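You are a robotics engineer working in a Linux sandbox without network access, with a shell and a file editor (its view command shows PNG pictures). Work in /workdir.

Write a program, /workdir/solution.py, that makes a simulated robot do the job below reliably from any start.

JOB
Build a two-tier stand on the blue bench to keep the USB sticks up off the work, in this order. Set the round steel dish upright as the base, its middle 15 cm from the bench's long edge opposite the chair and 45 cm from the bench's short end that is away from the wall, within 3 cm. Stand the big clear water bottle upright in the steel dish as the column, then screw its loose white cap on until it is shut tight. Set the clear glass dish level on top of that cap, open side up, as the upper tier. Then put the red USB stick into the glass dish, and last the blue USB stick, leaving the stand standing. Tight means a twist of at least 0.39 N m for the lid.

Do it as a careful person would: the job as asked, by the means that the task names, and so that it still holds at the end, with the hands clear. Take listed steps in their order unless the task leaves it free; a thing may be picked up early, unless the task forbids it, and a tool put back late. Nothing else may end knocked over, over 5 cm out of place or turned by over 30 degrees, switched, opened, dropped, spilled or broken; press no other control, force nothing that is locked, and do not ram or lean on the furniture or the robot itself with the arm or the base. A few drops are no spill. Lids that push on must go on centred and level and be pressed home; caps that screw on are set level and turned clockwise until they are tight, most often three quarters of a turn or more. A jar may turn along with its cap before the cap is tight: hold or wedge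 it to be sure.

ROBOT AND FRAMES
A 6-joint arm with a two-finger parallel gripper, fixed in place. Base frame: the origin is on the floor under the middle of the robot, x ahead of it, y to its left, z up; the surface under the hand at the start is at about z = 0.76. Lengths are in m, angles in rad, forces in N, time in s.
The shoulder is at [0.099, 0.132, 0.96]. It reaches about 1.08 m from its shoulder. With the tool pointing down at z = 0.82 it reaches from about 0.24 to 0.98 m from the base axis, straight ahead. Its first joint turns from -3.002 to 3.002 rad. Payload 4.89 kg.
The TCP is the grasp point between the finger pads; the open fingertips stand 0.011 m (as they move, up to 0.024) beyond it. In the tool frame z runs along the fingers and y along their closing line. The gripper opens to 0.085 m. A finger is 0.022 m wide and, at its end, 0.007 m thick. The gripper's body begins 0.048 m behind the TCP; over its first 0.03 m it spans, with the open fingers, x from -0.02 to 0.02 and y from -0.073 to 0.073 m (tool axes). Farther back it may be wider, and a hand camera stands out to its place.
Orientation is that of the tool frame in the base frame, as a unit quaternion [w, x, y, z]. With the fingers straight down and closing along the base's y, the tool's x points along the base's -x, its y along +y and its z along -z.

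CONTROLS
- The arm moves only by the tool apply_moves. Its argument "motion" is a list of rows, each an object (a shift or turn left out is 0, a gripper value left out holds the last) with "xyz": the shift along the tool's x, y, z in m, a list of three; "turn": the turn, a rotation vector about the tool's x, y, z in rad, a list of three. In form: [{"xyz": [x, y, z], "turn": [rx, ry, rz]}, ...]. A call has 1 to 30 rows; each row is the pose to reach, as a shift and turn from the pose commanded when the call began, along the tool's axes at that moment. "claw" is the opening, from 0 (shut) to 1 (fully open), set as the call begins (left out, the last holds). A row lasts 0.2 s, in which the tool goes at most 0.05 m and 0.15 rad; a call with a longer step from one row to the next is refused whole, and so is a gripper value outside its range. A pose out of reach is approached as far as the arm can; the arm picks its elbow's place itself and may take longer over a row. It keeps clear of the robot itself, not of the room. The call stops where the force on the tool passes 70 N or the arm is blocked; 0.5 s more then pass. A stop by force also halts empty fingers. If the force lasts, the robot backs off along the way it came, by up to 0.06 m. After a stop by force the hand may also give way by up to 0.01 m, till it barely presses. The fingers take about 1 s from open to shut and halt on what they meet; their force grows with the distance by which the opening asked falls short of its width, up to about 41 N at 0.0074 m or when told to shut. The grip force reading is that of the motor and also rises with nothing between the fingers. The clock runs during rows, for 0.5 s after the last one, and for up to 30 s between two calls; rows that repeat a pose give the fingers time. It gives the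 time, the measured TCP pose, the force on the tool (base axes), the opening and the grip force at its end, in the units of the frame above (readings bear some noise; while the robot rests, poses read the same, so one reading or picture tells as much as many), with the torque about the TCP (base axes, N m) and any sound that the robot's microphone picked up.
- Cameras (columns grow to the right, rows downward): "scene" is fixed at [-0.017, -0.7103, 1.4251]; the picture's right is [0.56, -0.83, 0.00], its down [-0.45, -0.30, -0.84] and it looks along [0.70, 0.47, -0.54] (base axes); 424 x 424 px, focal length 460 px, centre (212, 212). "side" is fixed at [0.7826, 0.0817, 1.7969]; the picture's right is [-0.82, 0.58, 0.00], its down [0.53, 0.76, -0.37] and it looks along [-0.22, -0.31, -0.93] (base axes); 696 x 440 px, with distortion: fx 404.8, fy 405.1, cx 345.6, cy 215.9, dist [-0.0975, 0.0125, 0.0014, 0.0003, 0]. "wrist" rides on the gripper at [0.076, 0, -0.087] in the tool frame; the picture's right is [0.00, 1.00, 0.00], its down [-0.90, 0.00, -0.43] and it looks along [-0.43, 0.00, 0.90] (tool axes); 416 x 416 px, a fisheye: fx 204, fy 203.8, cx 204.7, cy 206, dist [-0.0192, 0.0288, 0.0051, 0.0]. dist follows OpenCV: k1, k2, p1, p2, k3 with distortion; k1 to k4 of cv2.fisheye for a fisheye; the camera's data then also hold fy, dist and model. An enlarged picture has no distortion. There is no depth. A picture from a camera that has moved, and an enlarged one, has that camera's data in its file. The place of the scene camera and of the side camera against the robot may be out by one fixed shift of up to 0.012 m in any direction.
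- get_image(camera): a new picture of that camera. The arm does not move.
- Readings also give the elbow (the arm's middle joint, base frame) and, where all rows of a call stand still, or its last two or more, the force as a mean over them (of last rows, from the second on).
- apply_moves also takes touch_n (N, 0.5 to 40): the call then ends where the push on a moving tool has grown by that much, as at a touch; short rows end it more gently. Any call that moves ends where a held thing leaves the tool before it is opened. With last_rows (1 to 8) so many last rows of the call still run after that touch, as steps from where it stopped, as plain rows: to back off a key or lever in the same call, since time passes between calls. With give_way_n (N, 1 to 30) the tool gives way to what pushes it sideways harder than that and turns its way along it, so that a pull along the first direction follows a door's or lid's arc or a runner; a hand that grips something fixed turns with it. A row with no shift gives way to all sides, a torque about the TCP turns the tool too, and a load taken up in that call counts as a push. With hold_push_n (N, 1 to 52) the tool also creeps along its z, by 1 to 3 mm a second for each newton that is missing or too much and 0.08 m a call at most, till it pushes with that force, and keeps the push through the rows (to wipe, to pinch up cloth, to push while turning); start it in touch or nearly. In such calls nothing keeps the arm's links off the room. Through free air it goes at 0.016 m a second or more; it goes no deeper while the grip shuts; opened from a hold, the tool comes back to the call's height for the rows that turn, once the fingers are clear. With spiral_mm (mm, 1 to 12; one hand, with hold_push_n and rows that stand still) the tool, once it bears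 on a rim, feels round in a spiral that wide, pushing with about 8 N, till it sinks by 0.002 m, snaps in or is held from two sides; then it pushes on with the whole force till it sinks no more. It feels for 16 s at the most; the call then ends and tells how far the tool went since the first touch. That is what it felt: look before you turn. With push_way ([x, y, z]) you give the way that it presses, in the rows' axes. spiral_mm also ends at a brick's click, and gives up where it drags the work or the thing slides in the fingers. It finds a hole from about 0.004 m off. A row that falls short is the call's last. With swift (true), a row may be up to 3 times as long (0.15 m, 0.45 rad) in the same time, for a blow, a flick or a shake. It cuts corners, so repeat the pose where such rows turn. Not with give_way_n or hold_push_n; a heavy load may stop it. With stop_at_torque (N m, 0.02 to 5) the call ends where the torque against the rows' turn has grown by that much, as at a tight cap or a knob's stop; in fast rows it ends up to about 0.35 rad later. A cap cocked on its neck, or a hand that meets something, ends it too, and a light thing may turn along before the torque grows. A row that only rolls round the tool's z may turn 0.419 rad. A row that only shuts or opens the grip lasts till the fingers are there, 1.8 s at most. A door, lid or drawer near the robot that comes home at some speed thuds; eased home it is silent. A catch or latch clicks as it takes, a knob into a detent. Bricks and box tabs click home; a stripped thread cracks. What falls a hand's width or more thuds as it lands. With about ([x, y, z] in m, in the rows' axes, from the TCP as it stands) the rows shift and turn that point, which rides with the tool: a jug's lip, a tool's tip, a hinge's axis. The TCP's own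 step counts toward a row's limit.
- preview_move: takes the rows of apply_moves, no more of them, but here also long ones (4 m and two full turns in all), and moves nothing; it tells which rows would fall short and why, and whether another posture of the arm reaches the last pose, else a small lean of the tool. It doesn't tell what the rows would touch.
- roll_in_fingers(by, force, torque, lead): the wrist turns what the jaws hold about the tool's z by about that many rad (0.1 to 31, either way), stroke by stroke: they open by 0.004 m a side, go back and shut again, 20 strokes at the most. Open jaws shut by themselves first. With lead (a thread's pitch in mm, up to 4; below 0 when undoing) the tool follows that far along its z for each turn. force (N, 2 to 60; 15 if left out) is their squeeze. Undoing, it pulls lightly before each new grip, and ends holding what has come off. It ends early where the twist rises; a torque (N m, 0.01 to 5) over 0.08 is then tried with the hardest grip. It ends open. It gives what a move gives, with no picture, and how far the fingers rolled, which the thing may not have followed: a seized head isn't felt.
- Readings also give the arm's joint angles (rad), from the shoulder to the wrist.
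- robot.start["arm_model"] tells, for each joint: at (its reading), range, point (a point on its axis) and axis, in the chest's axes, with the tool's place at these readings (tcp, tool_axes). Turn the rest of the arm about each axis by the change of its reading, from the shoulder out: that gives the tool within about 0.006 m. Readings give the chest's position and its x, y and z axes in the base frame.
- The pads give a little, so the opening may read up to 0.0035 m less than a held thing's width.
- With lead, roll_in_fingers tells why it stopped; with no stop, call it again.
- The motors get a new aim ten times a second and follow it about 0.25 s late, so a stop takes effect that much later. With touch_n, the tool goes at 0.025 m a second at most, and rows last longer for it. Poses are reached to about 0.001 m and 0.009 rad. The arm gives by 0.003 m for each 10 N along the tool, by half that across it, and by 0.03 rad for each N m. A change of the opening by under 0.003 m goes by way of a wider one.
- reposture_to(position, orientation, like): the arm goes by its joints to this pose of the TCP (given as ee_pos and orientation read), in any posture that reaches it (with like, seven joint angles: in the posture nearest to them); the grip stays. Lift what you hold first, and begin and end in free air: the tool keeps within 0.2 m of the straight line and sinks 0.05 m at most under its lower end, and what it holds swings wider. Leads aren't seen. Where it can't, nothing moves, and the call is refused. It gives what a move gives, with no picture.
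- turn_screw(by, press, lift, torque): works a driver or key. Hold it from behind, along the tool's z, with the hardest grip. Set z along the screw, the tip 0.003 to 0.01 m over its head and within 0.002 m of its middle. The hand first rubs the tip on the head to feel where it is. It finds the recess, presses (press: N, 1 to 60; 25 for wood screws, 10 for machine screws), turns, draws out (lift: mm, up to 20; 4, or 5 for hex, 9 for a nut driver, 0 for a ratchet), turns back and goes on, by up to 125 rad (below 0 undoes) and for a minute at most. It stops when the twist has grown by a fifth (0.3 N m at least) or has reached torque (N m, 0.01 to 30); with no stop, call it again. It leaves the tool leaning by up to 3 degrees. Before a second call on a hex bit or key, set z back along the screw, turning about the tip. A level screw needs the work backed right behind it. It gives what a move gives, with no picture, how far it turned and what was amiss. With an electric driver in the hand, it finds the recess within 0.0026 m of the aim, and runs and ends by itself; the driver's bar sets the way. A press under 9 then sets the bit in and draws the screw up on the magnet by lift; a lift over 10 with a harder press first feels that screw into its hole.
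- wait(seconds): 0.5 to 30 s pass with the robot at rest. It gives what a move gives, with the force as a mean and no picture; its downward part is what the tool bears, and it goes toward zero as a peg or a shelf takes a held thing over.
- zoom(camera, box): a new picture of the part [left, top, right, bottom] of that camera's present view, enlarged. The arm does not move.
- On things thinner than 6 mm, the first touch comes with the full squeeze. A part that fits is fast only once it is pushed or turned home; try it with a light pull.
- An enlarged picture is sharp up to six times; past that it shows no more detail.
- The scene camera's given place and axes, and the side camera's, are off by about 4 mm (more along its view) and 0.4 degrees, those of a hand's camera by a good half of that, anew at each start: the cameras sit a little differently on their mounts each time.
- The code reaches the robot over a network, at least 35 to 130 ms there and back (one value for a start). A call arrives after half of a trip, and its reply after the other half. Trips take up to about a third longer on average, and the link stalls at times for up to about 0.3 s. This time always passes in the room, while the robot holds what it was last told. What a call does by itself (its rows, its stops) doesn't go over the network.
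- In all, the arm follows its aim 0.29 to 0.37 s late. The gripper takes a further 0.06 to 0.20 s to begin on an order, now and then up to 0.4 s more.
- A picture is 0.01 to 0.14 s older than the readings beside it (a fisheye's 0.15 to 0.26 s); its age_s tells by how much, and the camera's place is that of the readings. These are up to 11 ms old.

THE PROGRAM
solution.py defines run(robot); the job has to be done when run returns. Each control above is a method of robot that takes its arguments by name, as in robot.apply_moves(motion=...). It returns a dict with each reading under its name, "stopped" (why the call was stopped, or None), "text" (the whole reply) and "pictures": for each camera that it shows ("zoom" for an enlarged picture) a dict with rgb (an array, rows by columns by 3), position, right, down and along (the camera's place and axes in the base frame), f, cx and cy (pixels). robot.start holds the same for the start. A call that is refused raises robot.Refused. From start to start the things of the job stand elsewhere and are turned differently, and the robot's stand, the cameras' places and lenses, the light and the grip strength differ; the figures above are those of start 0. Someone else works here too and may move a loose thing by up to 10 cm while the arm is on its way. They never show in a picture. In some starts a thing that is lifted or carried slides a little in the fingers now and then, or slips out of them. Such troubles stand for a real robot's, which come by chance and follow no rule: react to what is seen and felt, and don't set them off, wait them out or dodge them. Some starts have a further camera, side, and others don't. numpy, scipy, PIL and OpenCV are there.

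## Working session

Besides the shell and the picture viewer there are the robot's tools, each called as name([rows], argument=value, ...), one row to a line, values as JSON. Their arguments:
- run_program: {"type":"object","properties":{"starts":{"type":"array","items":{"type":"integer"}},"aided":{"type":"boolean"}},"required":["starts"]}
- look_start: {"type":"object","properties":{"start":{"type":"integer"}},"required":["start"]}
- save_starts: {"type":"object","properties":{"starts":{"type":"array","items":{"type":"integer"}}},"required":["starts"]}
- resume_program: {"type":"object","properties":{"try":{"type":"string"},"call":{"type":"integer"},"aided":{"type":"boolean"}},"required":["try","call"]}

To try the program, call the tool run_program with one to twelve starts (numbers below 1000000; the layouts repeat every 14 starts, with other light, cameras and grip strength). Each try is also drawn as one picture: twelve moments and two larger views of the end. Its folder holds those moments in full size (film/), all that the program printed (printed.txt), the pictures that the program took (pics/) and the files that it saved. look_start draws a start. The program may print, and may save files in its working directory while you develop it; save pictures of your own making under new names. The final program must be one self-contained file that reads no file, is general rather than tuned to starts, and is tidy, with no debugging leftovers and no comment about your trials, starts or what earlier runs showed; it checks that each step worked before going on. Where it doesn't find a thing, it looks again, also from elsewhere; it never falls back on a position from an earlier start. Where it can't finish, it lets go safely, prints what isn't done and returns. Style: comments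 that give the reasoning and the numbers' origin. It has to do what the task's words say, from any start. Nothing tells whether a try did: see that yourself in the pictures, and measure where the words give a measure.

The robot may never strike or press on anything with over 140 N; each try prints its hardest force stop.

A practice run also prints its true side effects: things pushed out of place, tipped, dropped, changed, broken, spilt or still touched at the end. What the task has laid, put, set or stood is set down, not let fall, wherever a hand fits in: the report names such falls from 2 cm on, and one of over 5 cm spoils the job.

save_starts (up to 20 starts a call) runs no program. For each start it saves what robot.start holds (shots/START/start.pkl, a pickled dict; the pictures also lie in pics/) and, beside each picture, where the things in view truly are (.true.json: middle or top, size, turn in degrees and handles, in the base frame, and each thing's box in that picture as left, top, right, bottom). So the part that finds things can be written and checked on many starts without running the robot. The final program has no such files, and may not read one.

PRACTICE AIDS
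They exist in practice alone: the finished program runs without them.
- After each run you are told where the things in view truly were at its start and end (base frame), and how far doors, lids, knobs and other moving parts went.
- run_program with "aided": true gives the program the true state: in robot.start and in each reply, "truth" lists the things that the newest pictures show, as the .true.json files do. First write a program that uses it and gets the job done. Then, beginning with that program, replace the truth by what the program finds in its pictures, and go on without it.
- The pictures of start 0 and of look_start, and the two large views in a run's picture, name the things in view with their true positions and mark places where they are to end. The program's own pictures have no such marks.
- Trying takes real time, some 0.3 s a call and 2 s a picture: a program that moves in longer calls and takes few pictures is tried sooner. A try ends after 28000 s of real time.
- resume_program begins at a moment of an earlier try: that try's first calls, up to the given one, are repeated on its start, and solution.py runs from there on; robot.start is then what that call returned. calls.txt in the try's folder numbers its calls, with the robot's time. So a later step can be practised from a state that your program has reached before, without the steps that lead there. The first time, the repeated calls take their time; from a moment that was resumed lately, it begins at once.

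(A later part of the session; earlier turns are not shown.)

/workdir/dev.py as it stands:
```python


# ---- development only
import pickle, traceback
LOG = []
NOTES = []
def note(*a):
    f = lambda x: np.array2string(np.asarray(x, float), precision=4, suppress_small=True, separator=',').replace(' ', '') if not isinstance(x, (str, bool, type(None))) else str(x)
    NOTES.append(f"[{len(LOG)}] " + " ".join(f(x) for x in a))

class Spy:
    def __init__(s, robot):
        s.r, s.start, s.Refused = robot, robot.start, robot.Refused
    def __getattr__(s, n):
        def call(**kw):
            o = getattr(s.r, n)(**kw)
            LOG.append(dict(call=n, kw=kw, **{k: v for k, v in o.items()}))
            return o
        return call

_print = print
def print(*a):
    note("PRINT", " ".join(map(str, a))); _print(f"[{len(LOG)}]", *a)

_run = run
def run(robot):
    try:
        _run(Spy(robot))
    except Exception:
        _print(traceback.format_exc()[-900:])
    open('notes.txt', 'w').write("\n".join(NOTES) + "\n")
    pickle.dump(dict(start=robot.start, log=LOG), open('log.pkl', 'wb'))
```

```bash
cd /workdir && ls && wc -l parts/*.py dev.py && cat parts/10_head.py && cat parts/20_vision.py
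```

```text
aid.py
base.py
cal009.pkl
dev.py
ds.py
ed.py
ev.py
exp_palm.py
h1.py
h2.py
h3.py
lg.py
mk.sh
mont.py
p1.py
p2.py
p3.py
p4.py
parts
parts_v1
pics
replay.py
runs
shapes_try.py
shots
solution.py
start0
summ.py
t1.py
t2.py
t3.py
t4.py
t5.py
t6.py
t7.py
t8.py
t9.py
v
   30 parts/10_head.py
  167 parts/20_vision.py
  172 parts/30_arm.py
  241 parts/40_things.py
  182 parts/50_plan.py
  543 parts/60_job.py
   32 dev.py
 1367 total
"""Build a two-tier stand on the blue bench: steel dish, capped bottle, glass dish, two USB sticks.

Everything is found with the hand camera. A sweep along the bench gives its corner, the things of
the job and a map of the clutter; each thing is then measured again close up just before it is
taken, in the fingers just before it is set down, and once more where it stands.
Lengths are in m, angles in rad, forces in N.
"""
from dataclasses import dataclass, replace

import cv2
import numpy as np
from scipy.ndimage import distance_transform_edt, map_coordinates
from scipy.optimize import least_squares
from scipy.spatial.transform import Rotation

UP = np.array([0.0, 0.0, 1.0])
TOOL_DOWN = np.diag([-1.0, 1.0, -1.0])      # fingers down, closing along the base's y


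def rot(vector):
    return Rotation.from_rotvec(vector).as_matrix()


def heading(angle):
    return np.array([np.cos(angle), np.sin(angle), 0.0])


def ramp(x, zero, one):
    return np.clip((x - zero) / (one - zero), 0.0, 1.0)


# ------------------------------------------------------------------------------------ pictures

def project(pic, points):
    """Pixel (column, row) of base-frame points, in a fisheye picture or an enlarged one."""
    d = np.asarray(points) - pic["position"]
    x, y, z = d @ pic["right"], d @ pic["down"], d @ pic["along"]
    if pic.get("model") == "fisheye":
        r = np.hypot(x, y) + 1e-12
        t = np.arctan2(r, z)
        scale = t * (1 + sum(k * t ** (2 * i + 2) for i, k in enumerate(pic["dist"]))) / r
    else:
        scale = 1 / np.maximum(z, 1e-6)
    return np.stack([pic["cx"] + pic["f"] * x * scale,
                     pic["cy"] + pic.get("fy", pic["f"]) * y * scale], -1)


def relative_colours(pic):
    """Log of each pixel's colour over the bench's, which takes out exposure and colour cast."""
    if "relative" not in pic:
        rgb = pic["rgb"].astype(np.float32) + 4
        r, g, b = np.moveaxis(rgb, -1, 0)
        blue = (b > 1.55 * r) & (b > 1.2 * g) & (b > 110)
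        bench = np.median(rgb[blue], 0) if blue.mean() > 0.01 else np.float32([95, 145, 225])
        pic["relative"] = np.log(rgb / bench)
    return pic["relative"]


def sample(pic, points):
    """Relative colours at a 2-D array of points, and which of them the picture shows."""
    px = project(pic, points).astype(np.float32) - 0.5      # pixel centres lie at halves
    rows, cols = pic["rgb"].shape[:2]
    seen = (px.min(-1) > 1) & (px[..., 0] < cols - 2) & (px[..., 1] < pic.get("free_rows", rows - 2))
    if pic.get("model") == "fisheye":                       # black beyond the lens's circle
        seen &= np.hypot(px[..., 0] - pic["cx"], px[..., 1] - pic["cy"]) < 1.03 * pic["f"]
    colours = cv2.remap(relative_colours(pic), px[..., 0], px[..., 1], cv2.INTER_LINEAR,
                        borderMode=cv2.BORDER_REPLICATE)
    return colours, seen


def colour_classes(colours):
    """Memberships from 0 to 1. Measured tint (red over blue, against the bench's): bench and its
    shadows 0, glass 0.15, blue stick 0.3, white and steel 0.85, red stick 1.7."""
    r, light, b = np.moveaxis(colours, -1, 0)
    tint = r - b
    grey = ramp(tint, 0.4, 0.6) * ramp(tint, 1.35, 1.15) * ramp(light, -1.3, -1.0)
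    return {"bench": ramp(tint, 0.6, 0.45) * ramp(light, -0.75, -0.55),
            "hazy": ramp(tint, 0.03, 0.12) * ramp(tint, 0.95, 0.75) * ramp(light, -0.5, -0.3),
            "navy": ramp(tint, 0.1, 0.2) * ramp(tint, 0.65, 0.5) * ramp(light, -0.02, -0.12)
                    * ramp(light, -0.95, -0.75),
            "dark": ramp(light, -0.75, -1.0),
            "grey": grey,
            "white": grey * ramp(light, -0.05, 0.15),
            "red": ramp(tint, 0.95, 1.25) * ramp(r - light, 0.65, 0.85)}


def edge_field(colours):
    """Edge direction as a doubled angle (either contrast counts), scaled by the edges nearby so
    that the faint rim of glass weighs as much as a white cap's."""
    smooth = cv2.GaussianBlur(colours, (0, 0), 0.9)
    gradient = (cv2.Sobel(smooth, -1, 0, 1) + 1j * cv2.Sobel(smooth, -1, 1, 0)) / 8
    energy = (np.abs(gradient) ** 2).sum(-1)
    floor = 0.007 ** 2                                      # some three times the grain's slope
    field = (gradient ** 2).sum(-1) / (0.5 * energy + cv2.GaussianBlur(energy, (0, 0), 2.0) + floor)
    return {"edge_cos": field.real, "edge_sin": field.imag}


# A shape is a list of terms (cue, height over the thing's foot, points, normals, weight): what a
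# picture should show at those points when it is flattened onto the plane at that height.

def circle(radius, z, weight, half_arc=np.pi):
    a = np.linspace(-half_arc, half_arc, 360, endpoint=False)
    return "edge", z, radius * np.exp(1j * a), a, weight


def band(cue, inner, outer, z, weight):
    grid = np.add.outer(*np.outer([1, 1j], np.linspace(-outer, outer, 241))).ravel()
    return cue, z, grid[(abs(grid) >= inner) & (abs(grid) <= outer)], None, weight


def patch(cue, x0, x1, half_width, z, weight, skip=0.0):
    grid = np.add.outer(np.linspace(x0, x1, 161), 1j * np.linspace(-half_width, half_width, 81)).ravel()
    return cue, z, grid[abs(grid.imag) >= skip], None, weight


def sides(x0, x1, half_width, z, weight):
    x = np.linspace(x0, x1, 120)
    return "edge", z, np.r_[x + 1j * half_width, x - 1j * half_width], np.full(240, np.pi / 2), weight


def end(x, half_width, z, weight):
    return "edge", z, x + 1j * np.linspace(-half_width, half_width, 60), np.zeros(60), weight


def stick_shape(cue):
    """A 45 x 18 mm coloured body and a 13 x 12 mm steel plug, which points along +x."""
    z = 0.006
    return [patch(cue, -0.028, 0.015, 0.008, z, 0.45), patch("grey", 0.017, 0.028, 0.005, z, 0.2),
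            patch(cue, -0.028, 0.028, 0.016, z, -0.45, skip=0.011),
            patch(cue, -0.036, -0.031, 0.008, z, -0.1), patch("grey", 0.031, 0.036, 0.005, z, -0.05),
            sides(-0.025, 0.013, 0.009, z, 0.2), end(-0.029, 0.006, z, 0.075), end(0.029, 0.005, z, 0.075)]


def kernel(points, weights, res, reach):
    """The weighted points spread bilinearly over a square grid."""
    size = 2 * reach + 1
    x, y = points.real / res + reach, points.imag / res + reach
    i, j = x.astype(int), y.astype(int)
    out = sum(np.bincount((i + di) * size + j + dj, weights * wi * wj, size * size)
              for di, wi in ((0, 1 - (x - i)), (1, x - i)) for dj, wj in ((0, 1 - (y - j)), (1, y - j)))
    return out.reshape(size, size).astype(np.float32)


def plane_grid(origin, axes, counts, res):
    u, v = (np.arange(-n, n + 1) * res for n in counts)
    return origin + u[:, None, None] * axes[:, 0] + v[None, :, None] * axes[:, 1]


def plane_cues(pics, grid):
    """Each cue on a grid of points, as a mean over the pictures that show the point."""
    total, count = {}, 0
    for pic in pics:
        colours, seen = sample(pic, grid)
        count = count + seen
        for cue, value in {**colour_classes(colours), **edge_field(colours)}.items():
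            total[cue] = total.get(cue, 0) + value * seen
    return {cue: (value / np.maximum(count, 1)).astype(np.float32) for cue, value in total.items()}


def summit(values):
    """Offset of a parabola's top from the middle of three values."""
    bend = values[0] - 2 * values[1] + values[2]
    return float(np.clip(0.5 * (values[0] - values[2]) / bend, -1, 1)) if bend < 0 else 0.0


def match(pics, shape, origin, half, res, angles=(0.0,), axes=np.eye(3), count=1):
    """The best places for a shape's foot within `half` of origin, on the plane of the first two
    axes, as a list of (score, point, angle). A perfect match scores about 1."""
    reach = int(max(abs(term[2]).max() for term in shape) / res) + 2
    counts = (np.broadcast_to(half, 2) / res).astype(int) + 1
    grid = plane_grid(origin, axes, counts + reach, res)
    cues = {z: plane_cues(pics, grid + z * axes[:, 2]) for z in {term[1] for term in shape}}
    scores = []
    for angle in angles:
        kernels = {}
        for cue, z, points, normals, weight in shape:
            parts = {cue: 1.0} if normals is None else {"edge_cos": np.cos(2 * (normals + angle)),
                                                        "edge_sin": np.sin(2 * (normals + angle))}
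            for part, w in parts.items():
                k = kernel(points * np.exp(1j * angle), w * weight / len(points), res, reach)
                kernels[z, part] = kernels.get((z, part), 0) + k
        scores.append(sum(cv2.filter2D(cues[z][part], -1, k) for (z, part), k in kernels.items()))
    scores = np.array(scores)
    best = np.full(grid.shape[:2], -np.inf)
    best[reach:-reach, reach:-reach] = scores.max(0)[reach:-reach, reach:-reach]
    found = []
    for _ in range(count):
        i, j = np.unravel_index(best.argmax(), best.shape)
        a = scores[:, i, j].argmax()
        shift = summit(scores[a, i - 1:i + 2, j]) * axes[:, 0] + summit(scores[a, i, j - 1:j + 2]) * axes[:, 1]
        angle = angles[a]
        if 0 < a < len(angles) - 1:
            angle += summit(scores[a - 1:a + 2, i, j]) * (angles[1] - angles[0])
        found.append((float(best[i, j]), grid[i, j] + res * shift, angle))
        best[np.linalg.norm(grid - grid[i, j], axis=-1) < 0.03] = -np.inf
    return found
```

```bash
cd /workdir && cat parts/30_arm.py && cat dev.py
```

```text
# ------------------------------------------------------------------------------------- the arm

FULL_OPEN = 0.085
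PALM = 0.048                                # behind the TCP
CAMERA = np.array([0.076, 0.0, -0.087])     # the hand camera in the tool frame
# From the arm's model: first axis in the chest frame, TCP to wrist, the wrist's two offsets, and
# upper arm plus forearm (0.817) less a margin from the stretched-out elbow.
SHOULDER, HAND_LENGTH, WRIST_SIDE, WRIST_BACK, STRETCH = np.array([0.06, 0, 0]), 0.242, 0.134, 0.1, 0.802
ROLL_LIMIT = 2.8                            # of the last joint's 3.05 either way


class Setback(Exception):
    """A step did not go as planned; it is tried again from a fresh look."""


def fingertip(opening):
    """How far the tips stand beyond the TCP: they swing on 57 mm links, from 0.024 to 0.011."""
    return 0.024 - 0.057 + np.sqrt(0.057 ** 2 - (opening / 2 - 0.0065) ** 2)


def attitude(yaw, lean):
    return rot([lean[0], lean[1], 0.0]) @ rot(yaw * UP) @ TOOL_DOWN


def hand_spheres(opening):
    """The gripper, camera and flange as rows of (x, y, z, radius) in the tool frame."""
    tip, pad = fingertip(opening), opening / 2
    knuckle = 0.046 + 0.01 * opening / FULL_OPEN
    finger = [(x, pad + 0.004, tip - d, 0.005) for x in (-0.007, 0.007) for d in (0.005, 0.014)]
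    finger += [(0, pad + 0.009, tip - 0.024, 0.012), (0, pad + 0.012, tip - 0.042, 0.016),
               (0, (pad + 0.014 + knuckle) / 2, -0.042, 0.018), (0, knuckle, -0.064, 0.018),
               (0, 0.038, -0.085, 0.022)]
    body = [(0, 0, z, 0.043) for z in (-0.09, -0.12, -0.15, -0.18, -0.21)]
    camera = [(*CAMERA, 0.031), (0.05, 0, -0.11, 0.025)]
    return np.array(finger + [(x, -y, z, r) for x, y, z, r in finger] + body + camera)


class Arm:
    """Moves to base-frame poses and takes calibrated pictures."""

    def __init__(self, robot):
        self.robot = robot
        self.read(robot.start)
        self.aim = self.p, self.R
        self.shoulder = np.array(robot.start["chest position"]) + SHOULDER
        self.opening = self.width
        self.held_width = None              # set while the fingers hold something
        self.camera_error = np.zeros(6)     # shift and turn in the camera's own axes
        self.lens = robot.get_image(camera="wrist")["pictures"]["wrist"]
        self.mount = (self.R.T @ (self.lens["position"] - self.p),
                      self.R.T @ np.column_stack([self.lens[k] for k in ("right", "down", "along")]))

    def read(self, reply):
        w, x, y, z = reply["orientation"]
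        self.p, self.R = np.array(reply["ee_pos"]), Rotation.from_quat([x, y, z, w]).as_matrix()
        self.width, self.force, self.torque = reply["width"], np.array(reply["force"]), np.array(reply["ft_torque"])
        return reply["stopped"]

    def wrist(self, p, R):
        """For poses (N x 3, N x 3 x 3): first joint, last joint, the reach left to spare, and
        points along the wrist housings and the forearm's end."""
        centre = p - HAND_LENGTH * R[:, :, 2]
        d = centre - self.shoulder
        radius = np.maximum(np.hypot(d[:, 0], d[:, 1]), 2 * WRIST_SIDE)
        first = np.arctan2(d[:, 1], d[:, 0]) - np.arcsin(WRIST_SIDE / radius)
        side = np.column_stack([-np.sin(first), np.cos(first), 0 * first])
        outward = np.cross(R[:, :, 2], side)
        outward /= np.linalg.norm(outward, axis=1)[:, None]
        last = np.arctan2((outward * R[:, :, 1]).sum(1), -(outward * R[:, :, 0]).sum(1))
        inner = centre - WRIST_BACK * outward
        forearm = inner - WRIST_SIDE * side
        spare = STRETCH - np.linalg.norm(forearm - self.shoulder, axis=1)
        points = [centre + 0.02 * outward, centre - 0.03 * outward, centre - 0.065 * outward]
        points += [inner + s * side for s in (0.02, -0.02, -0.06, -0.1, -0.14)]
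        return first, last, spare, np.stack(points, 1)

    def roll(self):
        return self.wrist(self.p[None], self.R[None])[1][0]

    def angles(self, p, R):
        """Yaw and lean of a pose, with the yaw unwound to where the last joint can follow."""
        axis = np.cross(-UP, R[:, 2])
        lean = axis * np.arcsin(np.linalg.norm(axis)) / (np.linalg.norm(axis) + 1e-12)
        flat = rot(lean).T @ R @ TOOL_DOWN
        yaw = np.arctan2(flat[1, 0], flat[0, 0])
        first, last = (a[0] for a in self.wrist(p[None], R[None])[:2])
        return np.array([yaw + 2 * np.pi * np.round((first - last - yaw) / (2 * np.pi)), *lean[:2]])

    def between(self, start, goal, shares):
        a, b = self.angles(*start), self.angles(*goal)
        yaw, *lean = (a + np.outer(shares, b - a)).T
        return (start[0] + np.outer(shares, goal[0] - start[0]),
                rot(np.column_stack([*lean, 0 * yaw])) @ rot(np.outer(yaw, UP)) @ TOOL_DOWN)

    def rows(self, motion, **options):
        """One call. Returns whether it was stopped; a thing lost on the way is a setback."""
        stopped = self.read(self.robot.apply_moves(motion=motion, **options))
        # Rows count from the commanded pose, which the arm rounds to about 1 mm and half a degree.
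        # So it is tracked here, and only drawn a little toward each reading.
        p, R = self.aim
        p, R = p + R @ motion[-1].get("xyz", np.zeros(3)), R @ rot(motion[-1].get("turn", np.zeros(3)))
        off = Rotation.from_matrix(self.R @ R.T).as_rotvec()
        trust = 1.0 if np.linalg.norm(self.p - p) > 0.0015 or np.linalg.norm(off) > 0.015 else 0.3
        self.aim = p + trust * (self.p - p), rot(trust * off) @ R
        lost = "left the tool" in (stopped or "")
        if self.held_width and (lost or self.width < self.held_width - 0.003):
            self.held_width = None
            raise Setback("it slipped out of the fingers")
        return bool(stopped) and not lost

    def move(self, p, R=None, speed=0.2, touch=None):
        """Go straight to a pose, easing in and out. Returns whether a touch ended the move."""
        goal = np.asarray(p, float), self.aim[1] if R is None else R
        options = {} if touch is None else {"touch_n": touch}
        whole = 0               # calls that went all the way; a second one makes up for a bad miss
        for _ in range(12):
            here, axes = self.aim
            distance = np.linalg.norm(goal[0] - here)
            turn = np.linalg.norm(self.angles(*goal) - self.angles(here, axes))
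            if whole == 2 or whole and distance < 0.0025 and turn < 0.015:
                break
            steps = max(distance / (0.2 * speed), turn / 0.13, 1e-6)    # a row lasts 0.2 s
            share = min(1.0, 24 / steps)
            whole += share == 1
            count = int(np.ceil(steps * share - 1e-9))
            pace = np.ones(count) if touch or count < 2 else np.r_[0.25, 0.6, np.ones(count - 1), 0.8, 0.4, 0.1]
            points, turns = self.between(self.aim, goal, share * np.cumsum(pace) / pace.sum())
            motion = [{"xyz": (axes.T @ (q - here)).tolist(), "turn": Rotation.from_matrix(axes.T @ Q).as_rotvec().tolist()}
                      for q, Q in zip(points, turns)]
            if self.rows(motion, **options):
                if touch is None:
                    raise Setback("the arm met something on its way")
                return True
        if np.linalg.norm(goal[0] - self.p) > 0.01:
            raise Setback("the arm fell short of a pose")
        return False

    def set_opening(self, opening):
        if opening > self.opening:
            self.held_width = None
        if abs(opening - self.opening) > 1e-3:
            self.opening = opening
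            self.rows([{}], claw=min(1.0, opening / FULL_OPEN))

    def placed(self, pic, error=None):
        """The picture with the camera's pose worked out from the tool's. The pose that comes with a
        picture is a mm or two off in the base frame, which no calibration of the mount takes out."""
        error = self.camera_error if error is None else error
        (p, R), (offset, axes) = pic["tool"], self.mount
        right, down, along = (R @ axes @ rot(error[3:])).T
        return dict(pic, position=p + R @ (offset + axes @ error[:3]), right=right, down=down, along=along)

    def settle(self):
        """A fisheye picture is up to 0.26 s older than its pose, so the hand must have been still."""
        self.rows([{}])

    def wide_picture(self):
        self.settle()
        pic = self.robot.get_image(camera="wrist")["pictures"]["wrist"]
        return self.placed(dict(pic, tool=(self.p, self.R), free_rows=226))     # below that, the fingers

    def close_picture(self, point, radius):
        """An enlarged picture of the ball of that radius round a point."""
        self.settle()
        lens = self.placed(dict(self.lens, tool=(self.p, self.R)))
        size = lens["rgb"].shape[0]
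        half = lens["f"] * np.arctan(radius / np.linalg.norm(point - lens["position"]))
        half = int(np.clip(half, size / 12, size / 3))      # sharp up to six times
        u, v = np.clip(project(lens, point), half, size - half).astype(int).tolist()
        pic = self.robot.zoom(camera="wrist", box=[u - half, v - half, u + half, v + half])["pictures"]["zoom"]
        return self.placed(dict(pic, tool=lens["tool"]))


# ---- development only
import pickle, traceback
LOG = []
NOTES = []
def note(*a):
    f = lambda x: np.array2string(np.asarray(x, float), precision=4, suppress_small=True, separator=',').replace(' ', '') if not isinstance(x, (str, bool, type(None))) else str(x)
    NOTES.append(f"[{len(LOG)}] " + " ".join(f(x) for x in a))

class Spy:
    def __init__(s, robot):
        s.r, s.start, s.Refused = robot, robot.start, robot.Refused
    def __getattr__(s, n):
        def call(**kw):
            o = getattr(s.r, n)(**kw)
            LOG.append(dict(call=n, kw=kw, **{k: v for k, v in o.items()}))
            return o
        return call

_print = print
def print(*a):
    note("PRINT", " ".join(map(str, a))); _print(f"[{len(LOG)}]", *a)

_run = run
def run(robot):
    try:
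        _run(Spy(robot))
    except Exception:
        _print(traceback.format_exc()[-900:])
    open('notes.txt', 'w').write("\n".join(NOTES) + "\n")
    pickle.dump(dict(start=robot.start, log=LOG), open('log.pkl', 'wb'))
```

```bash
cd /workdir && cat parts/40_things.py && cat parts/50_plan.py
```

```text
# ---------------------------------------------------------------------------------- the things

STEEL, BOTTLE, CAP, GLASS, RED, BLUE = ("steel dish", "water bottle", "white cap", "glass dish",
                                        "red USB stick", "blue USB stick")
UPTURNED, ROLLED = "upturned cap", "cap on its side"
CAP_LIES = (CAP, UPTURNED, ROLLED)          # the ways in which a fallen cap may come to rest
# Heights over each thing's own foot, measured from calibrated close-ups and by touch.
STEEL_FLOOR, GLASS_FLOOR, GLASS_RIM = 0.004, 0.004, 0.0305
COLLAR, MOUTH, SHUT_TOP = 0.1722, 0.188, 0.1915     # the bottle's white ring, its mouth, its shut cap
CAP_HEIGHT, STICK_HALF, STICK_HEIGHT = 0.016, 0.029, 0.009


@dataclass
class Grip:
    """The tool's pose in a thing's own frame."""
    p: np.ndarray
    R: np.ndarray
    width: float                # what the fingers read on it
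    opening: float              # on the way in and out
    cost: float
    final: bool                 # fit for the thing's place in the stand, not just to move it aside

    def pose(self, foot, turn):
        """The tool's pose when the thing has this foot and rotation."""
        return foot + turn @ self.p, turn @ self.R


def grip(point, lowest, width, opening, turn=0.0, pitch=0.0, final=True):
    """Pads round `point`, leaning about their closing line, no corner of a tip under `lowest`."""
    R = rot(turn * UP) @ TOOL_DOWN @ rot([0, pitch, 0])
    bite = (point[2] - lowest - 0.011 * abs(np.sin(pitch))) / np.cos(pitch)
    return Grip(np.array(point) - (fingertip(width) - bite) * R[:, 2], R, width, opening,
                abs(pitch) + (0 if final else 2), final)


def rim_pinch(side, pitch):
    """The steel dish is as wide as the open gripper, so its wall is pinched. The wall slopes
    outward, and the fingers lean with it so that the dish stays level."""
    R = TOOL_DOWN @ rot([side * 0.38, 0, 0]) @ rot([0, pitch, 0])
    tips = np.array([0, side * 0.0368, 0.0088 + 0.011 * abs(np.sin(pitch))])
    return Grip(tips - fingertip(0.004) * R[:, 2], R, 0.005, 0.02, abs(pitch), True)


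def tipping_grip(corner):
    """For a quarter turn of the cap: the hand leans by 55 degrees and ends at -35, where the camera
    is still 24 mm over the bench. The pads' low corners are 2 mm over it, at x = `corner`."""
    R = TOOL_DOWN @ rot([0, 0.96, 0])
    return Grip(np.array([corner, 0, 0.002]) + 0.011 * R[:, 0] - fingertip(0.032) * R[:, 2], R, 0.032, 0.04, 0, False)


# On its side the cap is taken farther back, or the pads' other corners would end in the bench.
TIPPING = {UPTURNED: tipping_grip(0.0), ROLLED: tipping_grip(0.0061)}
PITCHES = np.radians([0, 8, -8, 16, -16, 24, -24, 32, -32])
STICK_GRIPS = [grip((0, 0, 0.0045), 0.0015, width, opening, turn + flip, pitch, final=not turn and abs(pitch) < 0.3)
               for turn, width, opening in ((0, 0.018, 0.036), (np.pi / 2, 0.058, 0.078))
               for flip in (0, np.pi) for pitch in PITCHES]
STICK_SOLIDS = [(x, 0.011, 0.0, STICK_HEIGHT) for x in (-0.02, -0.007, 0.007, 0.02)]


@dataclass
class Kind:
    shape: list
    accept: float               # least score of a close-up; true ones score about 0.2 more
    solids: list                # upright cylinders: (place along its x, radius, bottom, top)
    grips: list
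    round: bool = True
    in_stand: list = None       # other shapes, for where the bench is not the background
    in_hand: list = None

    @property
    def radius(self):
        return max(abs(x) + r for x, r, _, _ in self.solids)

    @property
    def height(self):
        return max(top for _, _, _, top in self.solids)


GLASS_RIMS = [circle(0.035, GLASS_RIM, 0.35), circle(0.0318, GLASS_RIM, 0.3), circle(0.0338, 0.0045, 0.175),
              circle(0.0308, 0.0045, 0.175)]
KINDS = {
    BOTTLE: Kind([circle(0.016, COLLAR, 0.25), circle(0.0132, COLLAR, 0.25),
                  band("white", 0.0136, 0.0156, COLLAR, 0.5), band("white", 0, 0.011, COLLAR, -0.3),
                  band("white", 0.018, 0.023, COLLAR, -0.2)], 0.5,
                 [(0, 0.033, 0, 0.142), (0, 0.025, 0.142, 0.16), (0, 0.017, 0.16, MOUTH)],
                 [grip((0, 0, 0.179), 0.167, 0.027, 0.055, pitch=a) for a in PITCHES[:7]]),
    STEEL: Kind([circle(0.0416, 0.0163, 0.5), band("grey", 0, 0.039, 0.0163, 0.5),
                 band("grey", 0.044, 0.05, 0.0163, -0.4)], 0.62,
                [(0, 0.042, 0, 0.017)], [rim_pinch(s, a) for s in (1, -1) for a in PITCHES[:3]]),
    CAP: Kind([circle(0.016, CAP_HEIGHT, 0.4), band("white", 0, 0.015, CAP_HEIGHT, 0.6),
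               band("white", 0.018, 0.023, CAP_HEIGHT, -0.6)], 0.74,
              [(0, 0.016, 0, CAP_HEIGHT)],
              [grip((0, 0, 0.009), 0.003, 0.032, 0.05, pitch=a, final=not a) for a in PITCHES],
              in_hand=[circle(0.016, CAP_HEIGHT, 1.0, half_arc=1.9)]),     # its far edge is the sharp one
    UPTURNED: Kind([circle(0.016, CAP_HEIGHT, 0.25), circle(0.0138, CAP_HEIGHT, 0.35),
                    band("grey", 0, 0.015, CAP_HEIGHT, 0.4), band("white", 0.018, 0.023, CAP_HEIGHT, -0.5)], 0.68,
                   [(0, 0.016, 0, CAP_HEIGHT)],
                   [grip((0, 0, 0.009), 0.003, 0.032, 0.05, pitch=a, final=False) for a in PITCHES]),
    ROLLED: Kind([patch("grey", -0.007, 0.007, 0.014, 0.022, 0.7), sides(-0.006, 0.006, 0.016, 0.016, 0.3),
                  patch("grey", -0.01, 0.01, 0.023, 0.016, -0.4, skip=0.018),
                  patch("grey", 0.012, 0.018, 0.012, 0.02, -0.3), patch("grey", -0.018, -0.012, 0.012, 0.02, -0.3)],
                 0.66, [(0, 0.018, 0, 0.032)],
                 [grip((0, 0, 0.016), 0.005, 0.032, 0.05, turn, a, final=False) for turn in (0, np.pi) for a in PITCHES],
                 round=False),
    GLASS: Kind([circle(0.035, GLASS_RIM, 0.3), circle(0.0318, GLASS_RIM, 0.25), circle(0.0338, 0.0045, 0.15),
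                 circle(0.0308, 0.0045, 0.15), band("hazy", 0, 0.031, GLASS_RIM, 0.25),
                 band("hazy", 0.04, 0.048, 0.0045, -0.1), band("grey", 0.033, 0.041, GLASS_RIM, -0.4)], 0.48,
                [(0, 0.035, 0, GLASS_RIM)], [grip((0, 0, 0.018), 0.005, 0.069, FULL_OPEN, pitch=a) for a in PITCHES],
                in_stand=GLASS_RIMS, in_hand=GLASS_RIMS),
    RED: Kind(stick_shape("red"), 0.58, STICK_SOLIDS, STICK_GRIPS, round=False),
    BLUE: Kind(stick_shape("navy"), 0.52, STICK_SOLIDS, STICK_GRIPS, round=False),
}


@dataclass
class Place:
    foot: np.ndarray
    angle: float = 0.0


def spot(pics, name, near, half, res, count=1, shape=None):
    """The best matches of a thing whose foot is at near's height, whichever way it is turned."""
    angles = (0.0,) if KINDS[name].round else np.arange(36) * np.pi / 18
    found = match(pics, shape or KINDS[name].shape, near, half, res, angles, count=count)
    return [(score, Place(foot, angle)) for score, foot, angle in found]


def refine(pic, name, place, shape=None):
    """A match's score and place again, as finely as the picture allows."""
    angles = (0.0,) if KINDS[name].round else place.angle + 0.03 * np.arange(-4, 5)
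    res = np.clip(np.linalg.norm(place.foot - pic["position"]) / pic["f"], 0.0003, 0.001)
    score, foot, angle = match([pic], shape or KINDS[name].shape, place.foot, 0.003, res, angles)[0]
    return score, Place(foot, angle)


def prism_distance(across, along):
    """Signed distance to an upright prism, from those to its outline and to its ends."""
    return np.hypot(np.maximum(across, 0), np.maximum(along, 0)) + np.minimum(np.maximum(across, along), 0)


def cylinder_distance(points, centre, radius, bottom, top):
    d = points - centre
    return prism_distance(np.hypot(d[..., 0], d[..., 1]) - radius, np.maximum(bottom - d[..., 2], d[..., 2] - top))


def thing_distance(points, name, place):
    return np.min([cylinder_distance(points, place.foot + x * heading(place.angle), r, bottom, top)
                   for x, r, bottom, top in KINDS[name].solids], 0)


def thing_spheres(name):
    """Points on a thing's outside, as spheres of no radius in its own frame."""
    return np.array([(x + r * np.cos(a), r * np.sin(a), z, 0.0) for x, r, bottom, top in KINDS[name].solids
                     for z in np.linspace(bottom, top, 2 + int((top - bottom) / 0.03))
                     for a in np.arange(12) * np.pi / 6])


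# ----------------------------------------------------------------------------------- the bench

@dataclass
class Bench:
    """Axes: x inward from the long edge on the robot's side, y along it, z up. The chair stands
    at the far edge. The corner is that of the free short end, beyond which there is open floor."""
    corner: np.ndarray
    axes: np.ndarray
    sense: float                # +1 where the bench lies toward +y of the corner

    def point(self, inward, along):
        return self.corner + inward * self.axes[:, 0] + self.sense * along * self.axes[:, 1]

    def coordinates(self, points):
        return (points - self.corner) @ self.axes * [1, self.sense, 1]


def find_bench(pics, height):
    """Fit the lines where the blue top meets the dark floor. The flag says if an end was seen."""
    res = 0.003
    grid = plane_grid(np.array([0.7, 0.0, height]), np.eye(3), (170, 300), res)
    cues = plane_cues(pics, grid)
    top, floor = (cv2.GaussianBlur(cues[k], (0, 0), 2.0) for k in ("bench", "dark"))
    slope = np.stack(np.gradient(top - floor), -1)
    border = (top > 0.2) & (floor > 0.2) & (np.linalg.norm(slope, axis=-1) > 0.12)
    points, normals = grid[border][:, :2], slope[border] / np.linalg.norm(slope[border], axis=-1)[:, None]

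    def line(normal, usable):
        """The points on the best-supported line that faces this way."""
        facing = usable & (normals @ normal > 0.95)
        offsets = points @ normal
        counts, edges = np.histogram(offsets[facing], np.arange(-1.5, 1.5, 0.004))
        middle = edges[np.convolve(counts, [1, 2, 1], "same").argmax()] + 0.002
        return facing & (abs(offsets - middle) < 0.008)

    everywhere = np.ones(len(points), bool)
    edge = max((line(heading(a)[:2], everywhere) for a in np.radians(np.arange(-45, 46))), key=np.sum)
    if edge.sum() < 100:
        raise Setback("the bench's edge is not in view")
    middle = points[edge].mean(0)
    inward = np.linalg.svd(points[edge] - middle, full_matrices=False)[2][1]
    inward *= np.sign(inward @ middle)
    axes = rot(np.arctan2(inward[1], inward[0]) * UP)
    along, near = axes[:2, 1], (points - middle) @ inward < 0.25
    sense, short = max(((s, line(s * along, near)) for s in (1, -1)), key=lambda e: e[1].sum())
    seen = short.sum() > 50
    corner = middle + along * ((points[short] - middle) @ along).mean() if seen else middle
    return Bench(np.r_[corner, height], axes, sense), seen


class Clutter:
    """Where other things stand on the bench: the places that the sweep's pictures don't show bare."""
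    RES, DEPTH = 0.003, 0.4     # beyond that depth the sweep sees nothing, so all counts as taken

    def __init__(self, pics, bench, length, things):
        self.bench = bench
        cells = np.indices((int(self.DEPTH / self.RES), int(length / self.RES)))
        grid = bench.point(*(cells[..., None] + 0.5) * self.RES)
        covered, views = 0, 0
        for pic in pics:
            colours, seen = sample(pic, grid)
            eye = pic["position"]
            seen &= (cells.min(0) > 4) & (np.linalg.norm(grid - eye, axis=-1) < 0.65)
            for name, place in things:                      # the job's own things hide part of the view
                for h in np.linspace(0, KINDS[name].height, 2 + int(KINDS[name].height / 0.015)):
                    seen &= thing_distance(grid + (eye - grid) * h / (eye - bench.corner)[2], name, place) > 0.012
            # The bench's own colour changes with the sheen, so it is taken from close by.
            bare = colour_classes(colours)["bench"] * seen * (abs(colours[..., 0] - colours[..., 2]) < 0.4)
            local = cv2.GaussianBlur(colours * bare[..., None], (0, 0), 10)
            local /= cv2.GaussianBlur(bare, (0, 0), 10)[..., None] + 1e-3
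            other = (abs(colours - local).max(-1) > 0.18) & seen    # stains and shadows stay under 0.18
            covered += cv2.morphologyEx(other.astype(np.uint8), cv2.MORPH_CLOSE, np.ones((5, 5), np.uint8)) * seen
            views += seen
        taken = cv2.morphologyEx((covered > 0.6 * views).astype(np.uint8), cv2.MORPH_OPEN, np.ones((3, 3), np.uint8))
        taken[-1] = 1
        self.field = (distance_transform_edt(1 - taken) - distance_transform_edt(taken)) * self.RES

    def distance(self, points, height=np.inf):
        """How far points are from the clutter, if all of it is that high."""
        where = self.bench.coordinates(points)
        across = map_coordinates(self.field, np.moveaxis(where[..., :2] / self.RES - 0.5, -1, 0), order=1,
                                 mode="nearest")
        return prism_distance(across, where[..., 2] - height)


# ------------------------------------------------------------------------------------ planning

# The clutter's heights aren't measured. Plugs and tins reach LOW, and that must be kept clear of;
# bottles reach TALL, and the hand keeps clear of that too wherever it has the choice.
LOW, TALL = 0.058, 0.14
HOUSING = 0.047                 # radius of the arm's wrist housings
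AZIMUTHS = np.arange(24) * np.pi / 12
UPRIGHT = [rot(a * UP) for a in AZIMUTHS]
HOVER = 0.07                    # over a grasp; from there the fingers don't hide the thing


def cheapest(costs, trouble):
    if not np.isfinite(costs).any():
        raise Setback(trouble)
    return np.argmin(costs)


class Planner:
    """Knows what stands where, picks poses that keep clear of it, and takes the hand there."""

    def __init__(self, arm):
        self.arm = arm
        self.things = {}        # name: Place, for what stands; the held thing is not among them
        self.clutter = None
        self.level = 0.76       # the bench's top as the task gives it, until it is measured
        self.load = None        # name and Grip of the held thing

    def gaps(self, p, R, opening, things):
        """For N poses, the least distance of hand, wrist and load from each obstacle."""
        spheres = hand_spheres(opening)
        if self.load:
            name, held = self.load
            load = thing_spheres(name)
            spheres = np.vstack([spheres, np.column_stack([(load[:, :3] - held.p) @ held.R, load[:, 3]])])
        housings = self.arm.wrist(p, R)[3]
        points = np.concatenate([p[:, None] + np.einsum("nij,mj->nmi", R, spheres[:, :3]), housings], 1)
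        radii = np.r_[spheres[:, 3], np.full(housings.shape[1], HOUSING)]
        distances = {name: thing_distance(points, name, place) for name, place in things.items()}
        distances["bench"] = points[..., 2] - self.level
        if self.clutter:
            distances.update(low=self.clutter.distance(points, LOW), tall=self.clutter.distance(points, TALL))
        else:                   # until the bench is mapped, the bottle might be anywhere
            distances["unknown"] = distances["bench"] - MOUTH - 0.01
        return {name: (d - radii).min(1) for name, d in distances.items()}

    def raised(self, p, R, height):
        """Poses lifted to at least that height, and drawn in where the arm is too short up there."""
        p = np.column_stack([p[:, :2], np.maximum(p[:, 2], height)])
        for _ in range(4):
            inward = (self.arm.shoulder - p) * [1, 1, 0]
            short = np.maximum(-self.arm.wrist(p, R)[2], 0)
            p = p + 1.3 * short[:, None] * inward / np.linalg.norm(inward, axis=1)[:, None]
        return p

    def costs(self, p, R, opening, things, hover=0.0):
        """How awkward each of N poses is; infinite where it is out of reach or touches something.
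        The hand comes down to a pose from above, so the whole column over it counts."""
        p, R = np.asarray(p), np.asarray(R)
        _, roll, spare, _ = self.arm.wrist(p, R)
        usable = (abs(roll) < ROLL_LIMIT) & (spare > 0) & (self.arm.wrist(p + hover * UP, R)[2] > 0)
        costs = np.full(len(p), np.inf)
        if usable.any():
            p, R = p[usable], R[usable]
            column = [self.gaps(self.raised(p, R, p[:, 2] + h), R, opening, things) for h in np.arange(0, 0.26, 0.025)]
            gaps = {name: np.min([g[name] for g in column], 0) for name in column[0] if name != "bench"}
            doubt = np.exp(-np.maximum(gaps.pop("tall", np.inf), -0.02) / 0.015)
            # What can be toppled gets a wider berth than what lies flat.
            gap = np.min([g - (0.006 if self.is_high(name, things) else 0.001) for name, g in gaps.items()]
                         + [np.full(len(p), 0.1)], 0)
            turn = Rotation.from_matrix(self.arm.R.T @ R).magnitude() + abs(roll[usable])
            costs[usable] = np.where(gap > 0, 3 * np.exp(-abs(gap) / 0.012) + 0.5 * doubt + 0.04 * turn, np.inf)
        return costs

    def is_high(self, name, things):
        return name in things and things[name].foot[2] + KINDS[name].height > self.level + 0.1

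    def clearance(self):
        """A load is carried low, so that it has not far to fall. The bottle's neck can slide 21 mm
        through the pads, and its foot must not drag before it is out, or it would be pulled over."""
        return 0.03 if self.load and self.load[0] == BOTTLE else 0.015

    def is_clear(self, route):
        """Whether the legs between these poses keep their distance from everything. Near an end
        that is closer than that, it is enough to draw away."""
        legs = [self.arm.between(a, b, np.linspace(0, 1, 24)) for a, b in zip(route, route[1:])]
        p, R = map(np.concatenate, zip(*legs))
        way = np.r_[0, np.linalg.norm(np.diff(p, axis=0), axis=1).cumsum()]
        for name, gap in self.gaps(p, R, max(self.arm.opening, self.arm.width), self.things).items():
            berth = 0.03 if self.is_high(name, self.things) else self.clearance() - 0.003
            if (gap < np.minimum(berth, np.minimum(gap[0] + 0.2 * way, gap[-1] + 0.2 * (way[-1] - way)) - 0.001)).any():
                return False
        return self.arm.wrist(p, R)[2].min() > -0.008

    def routes_over(self, start, goal):
        """Up, across and down, from the straight line to the highest."""
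        ends, turns = map(np.array, zip(start, goal))
        yield [start, goal]
        for height in ends[:, 2].min() + np.arange(0.01, 0.45, 0.01):
            up, over = self.raised(ends, turns, height)
            yield [start, (up, start[1]), (over, goal[1]), goal]

    def routes_round(self, start, goal):
        """By way of a point just over the bench, turning the hand on one leg or the other."""
        bench, held = self.clutter.bench, self.load[1]
        along = bench.coordinates(np.array([start[0], goal[0]]))[:, 1]
        grid = np.meshgrid(np.arange(0.07, 0.3, 0.035), np.arange(max(along.min() - 0.1, 0.06), along.max() + 0.1, 0.035),
                           self.clearance() + np.array([0, 0.015, 0.03]))
        inward, along, height = (g.reshape(-1, 1) for g in grid)
        for R in (start[1], goal[1]):
            p = bench.point(inward, along) + height * UP + R @ held.R.T @ held.p
            gaps = self.gaps(p, np.broadcast_to(R, (len(p), 3, 3)), self.arm.width, self.things)
            yield from ([start, (q, R), goal] for q in p[np.min(list(gaps.values()), 0) > 0.012])

    def exposure(self, route):
        """A route's length, weighted by the load's height over the bench."""
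        p = np.array([pose[0] for pose in route])
        height = np.maximum(p[:, 2] - self.level - self.load[1].p[2], 0) + 0.02
        return np.linalg.norm(np.diff(p, axis=0), axis=1) @ (height[1:] + height[:-1]) / 2

    def travel(self, p, R):
        """Take the hand to a pose by a clear route. A load goes round things rather than over them."""
        routes = self.routes_over(self.arm.aim, (p, R))
        if self.load:
            routes = sorted([*routes, *self.routes_round(self.arm.aim, (p, R))], key=self.exposure)
        route = next(filter(self.is_clear, routes), None)
        if route is None:
            raise Setback("there is no clear way")
        if self.load:
            note("route", *[q - self.level * UP for q, _ in route], [r is route for r in routes].index(True))
        for before, pose in zip(route, route[1:]):
            if np.linalg.norm(pose[0] - before[0]) > 1e-4 or not np.allclose(pose[1], before[1]):
                self.arm.move(*pose, 0.12 if self.load else 0.22)       # gently with a load: the bottle is open

    def view(self, point, height, radius, yaws=AZIMUTHS):
        """An enlarged picture of a point, from that much higher and as nearly over it as the reach allows."""
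        outward = (point - self.arm.shoulder) * [1, 1, 0]
        axis = np.cross(outward / np.linalg.norm(outward), UP)
        leans = np.repeat([0.0, 0.15, 0.3, 0.45, 0.6, 0.8], len(yaws))
        R = np.array([attitude(yaw, lean * axis) for yaw, lean in zip(np.resize(yaws, len(leans)), leans)])
        self.go_to_best(point - R @ CAMERA - R[:, :, 2] * (height / np.cos(leans))[:, None], R, 2 * leans)
        return self.arm.close_picture(point, radius)

    def go_to_best(self, p, R, cost):
        best = cheapest(cost + self.costs(p, R, self.arm.opening, self.things), "there is no clear place for the hand")
        self.travel(p[best], R[best])

    def grasp(self, name):
        """The best Grip on a thing and the angle of the thing's frame for it."""
        others = dict(self.things)
        place, kind = others.pop(name), KINDS[name]
        options, costs = [], []
        for opening in {g.opening for g in kind.grips}:
            some = [(g, a) for g in kind.grips if g.opening == opening for a in (AZIMUTHS if kind.round else [place.angle])]
            p, R = zip(*(g.pose(place.foot, rot(a * UP)) for g, a in some))
            options += some
            costs += list(self.costs(p, R, opening, others, HOVER) + [g.cost for g, _ in some])
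        note("grasp", name, min(costs), options[np.argmin(costs)][0].cost)
        return options[cheapest(costs, f"there is no room to take the {name}")]

    def placing(self, feet, turns, things):
        """The best pose of the tool that brings the load to one of these places and rotations."""
        name, held = self.load
        feet = np.broadcast_to(feet, (len(turns), 3))
        p, R = zip(*(held.pose(foot, turn) for foot, turn in zip(feet, turns)))
        best = cheapest(self.costs(p, R, held.opening, things, 0.04), f"there is no room to set the {name} down")
        return p[best], R[best]

    def free_place(self, stand):
        """The nearest spot for the load with room for a hand all round it, also once the stand is up."""
        inward, along = np.meshgrid(np.arange(0.06, 0.3, 0.01), np.arange(0.06, 1.3, 0.01))
        points = self.clutter.bench.point(inward.reshape(-1, 1), along.reshape(-1, 1))
        room = np.minimum(self.clutter.distance(points) - 0.015,
                          np.linalg.norm(points - stand, axis=1) - KINDS[STEEL].radius - 0.06)
        for other, place in self.things.items():
            if place.foot[2] < self.level + 0.1:
                berth = 0.07 if self.is_high(other, self.things) else 0.0
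                room = np.minimum(room, thing_distance(points + 0.005 * UP, other, place) - berth)
        too_far = np.maximum(np.linalg.norm((points - self.arm.shoulder)[:, :2], axis=1) - 0.82, 0)
        lack = np.maximum(KINDS[self.load[0]].radius + 0.04 - room, 0)
        return points[(np.linalg.norm((points - self.arm.p)[:, :2], axis=1) + 30 * (lack + too_far)).argmin()]
```

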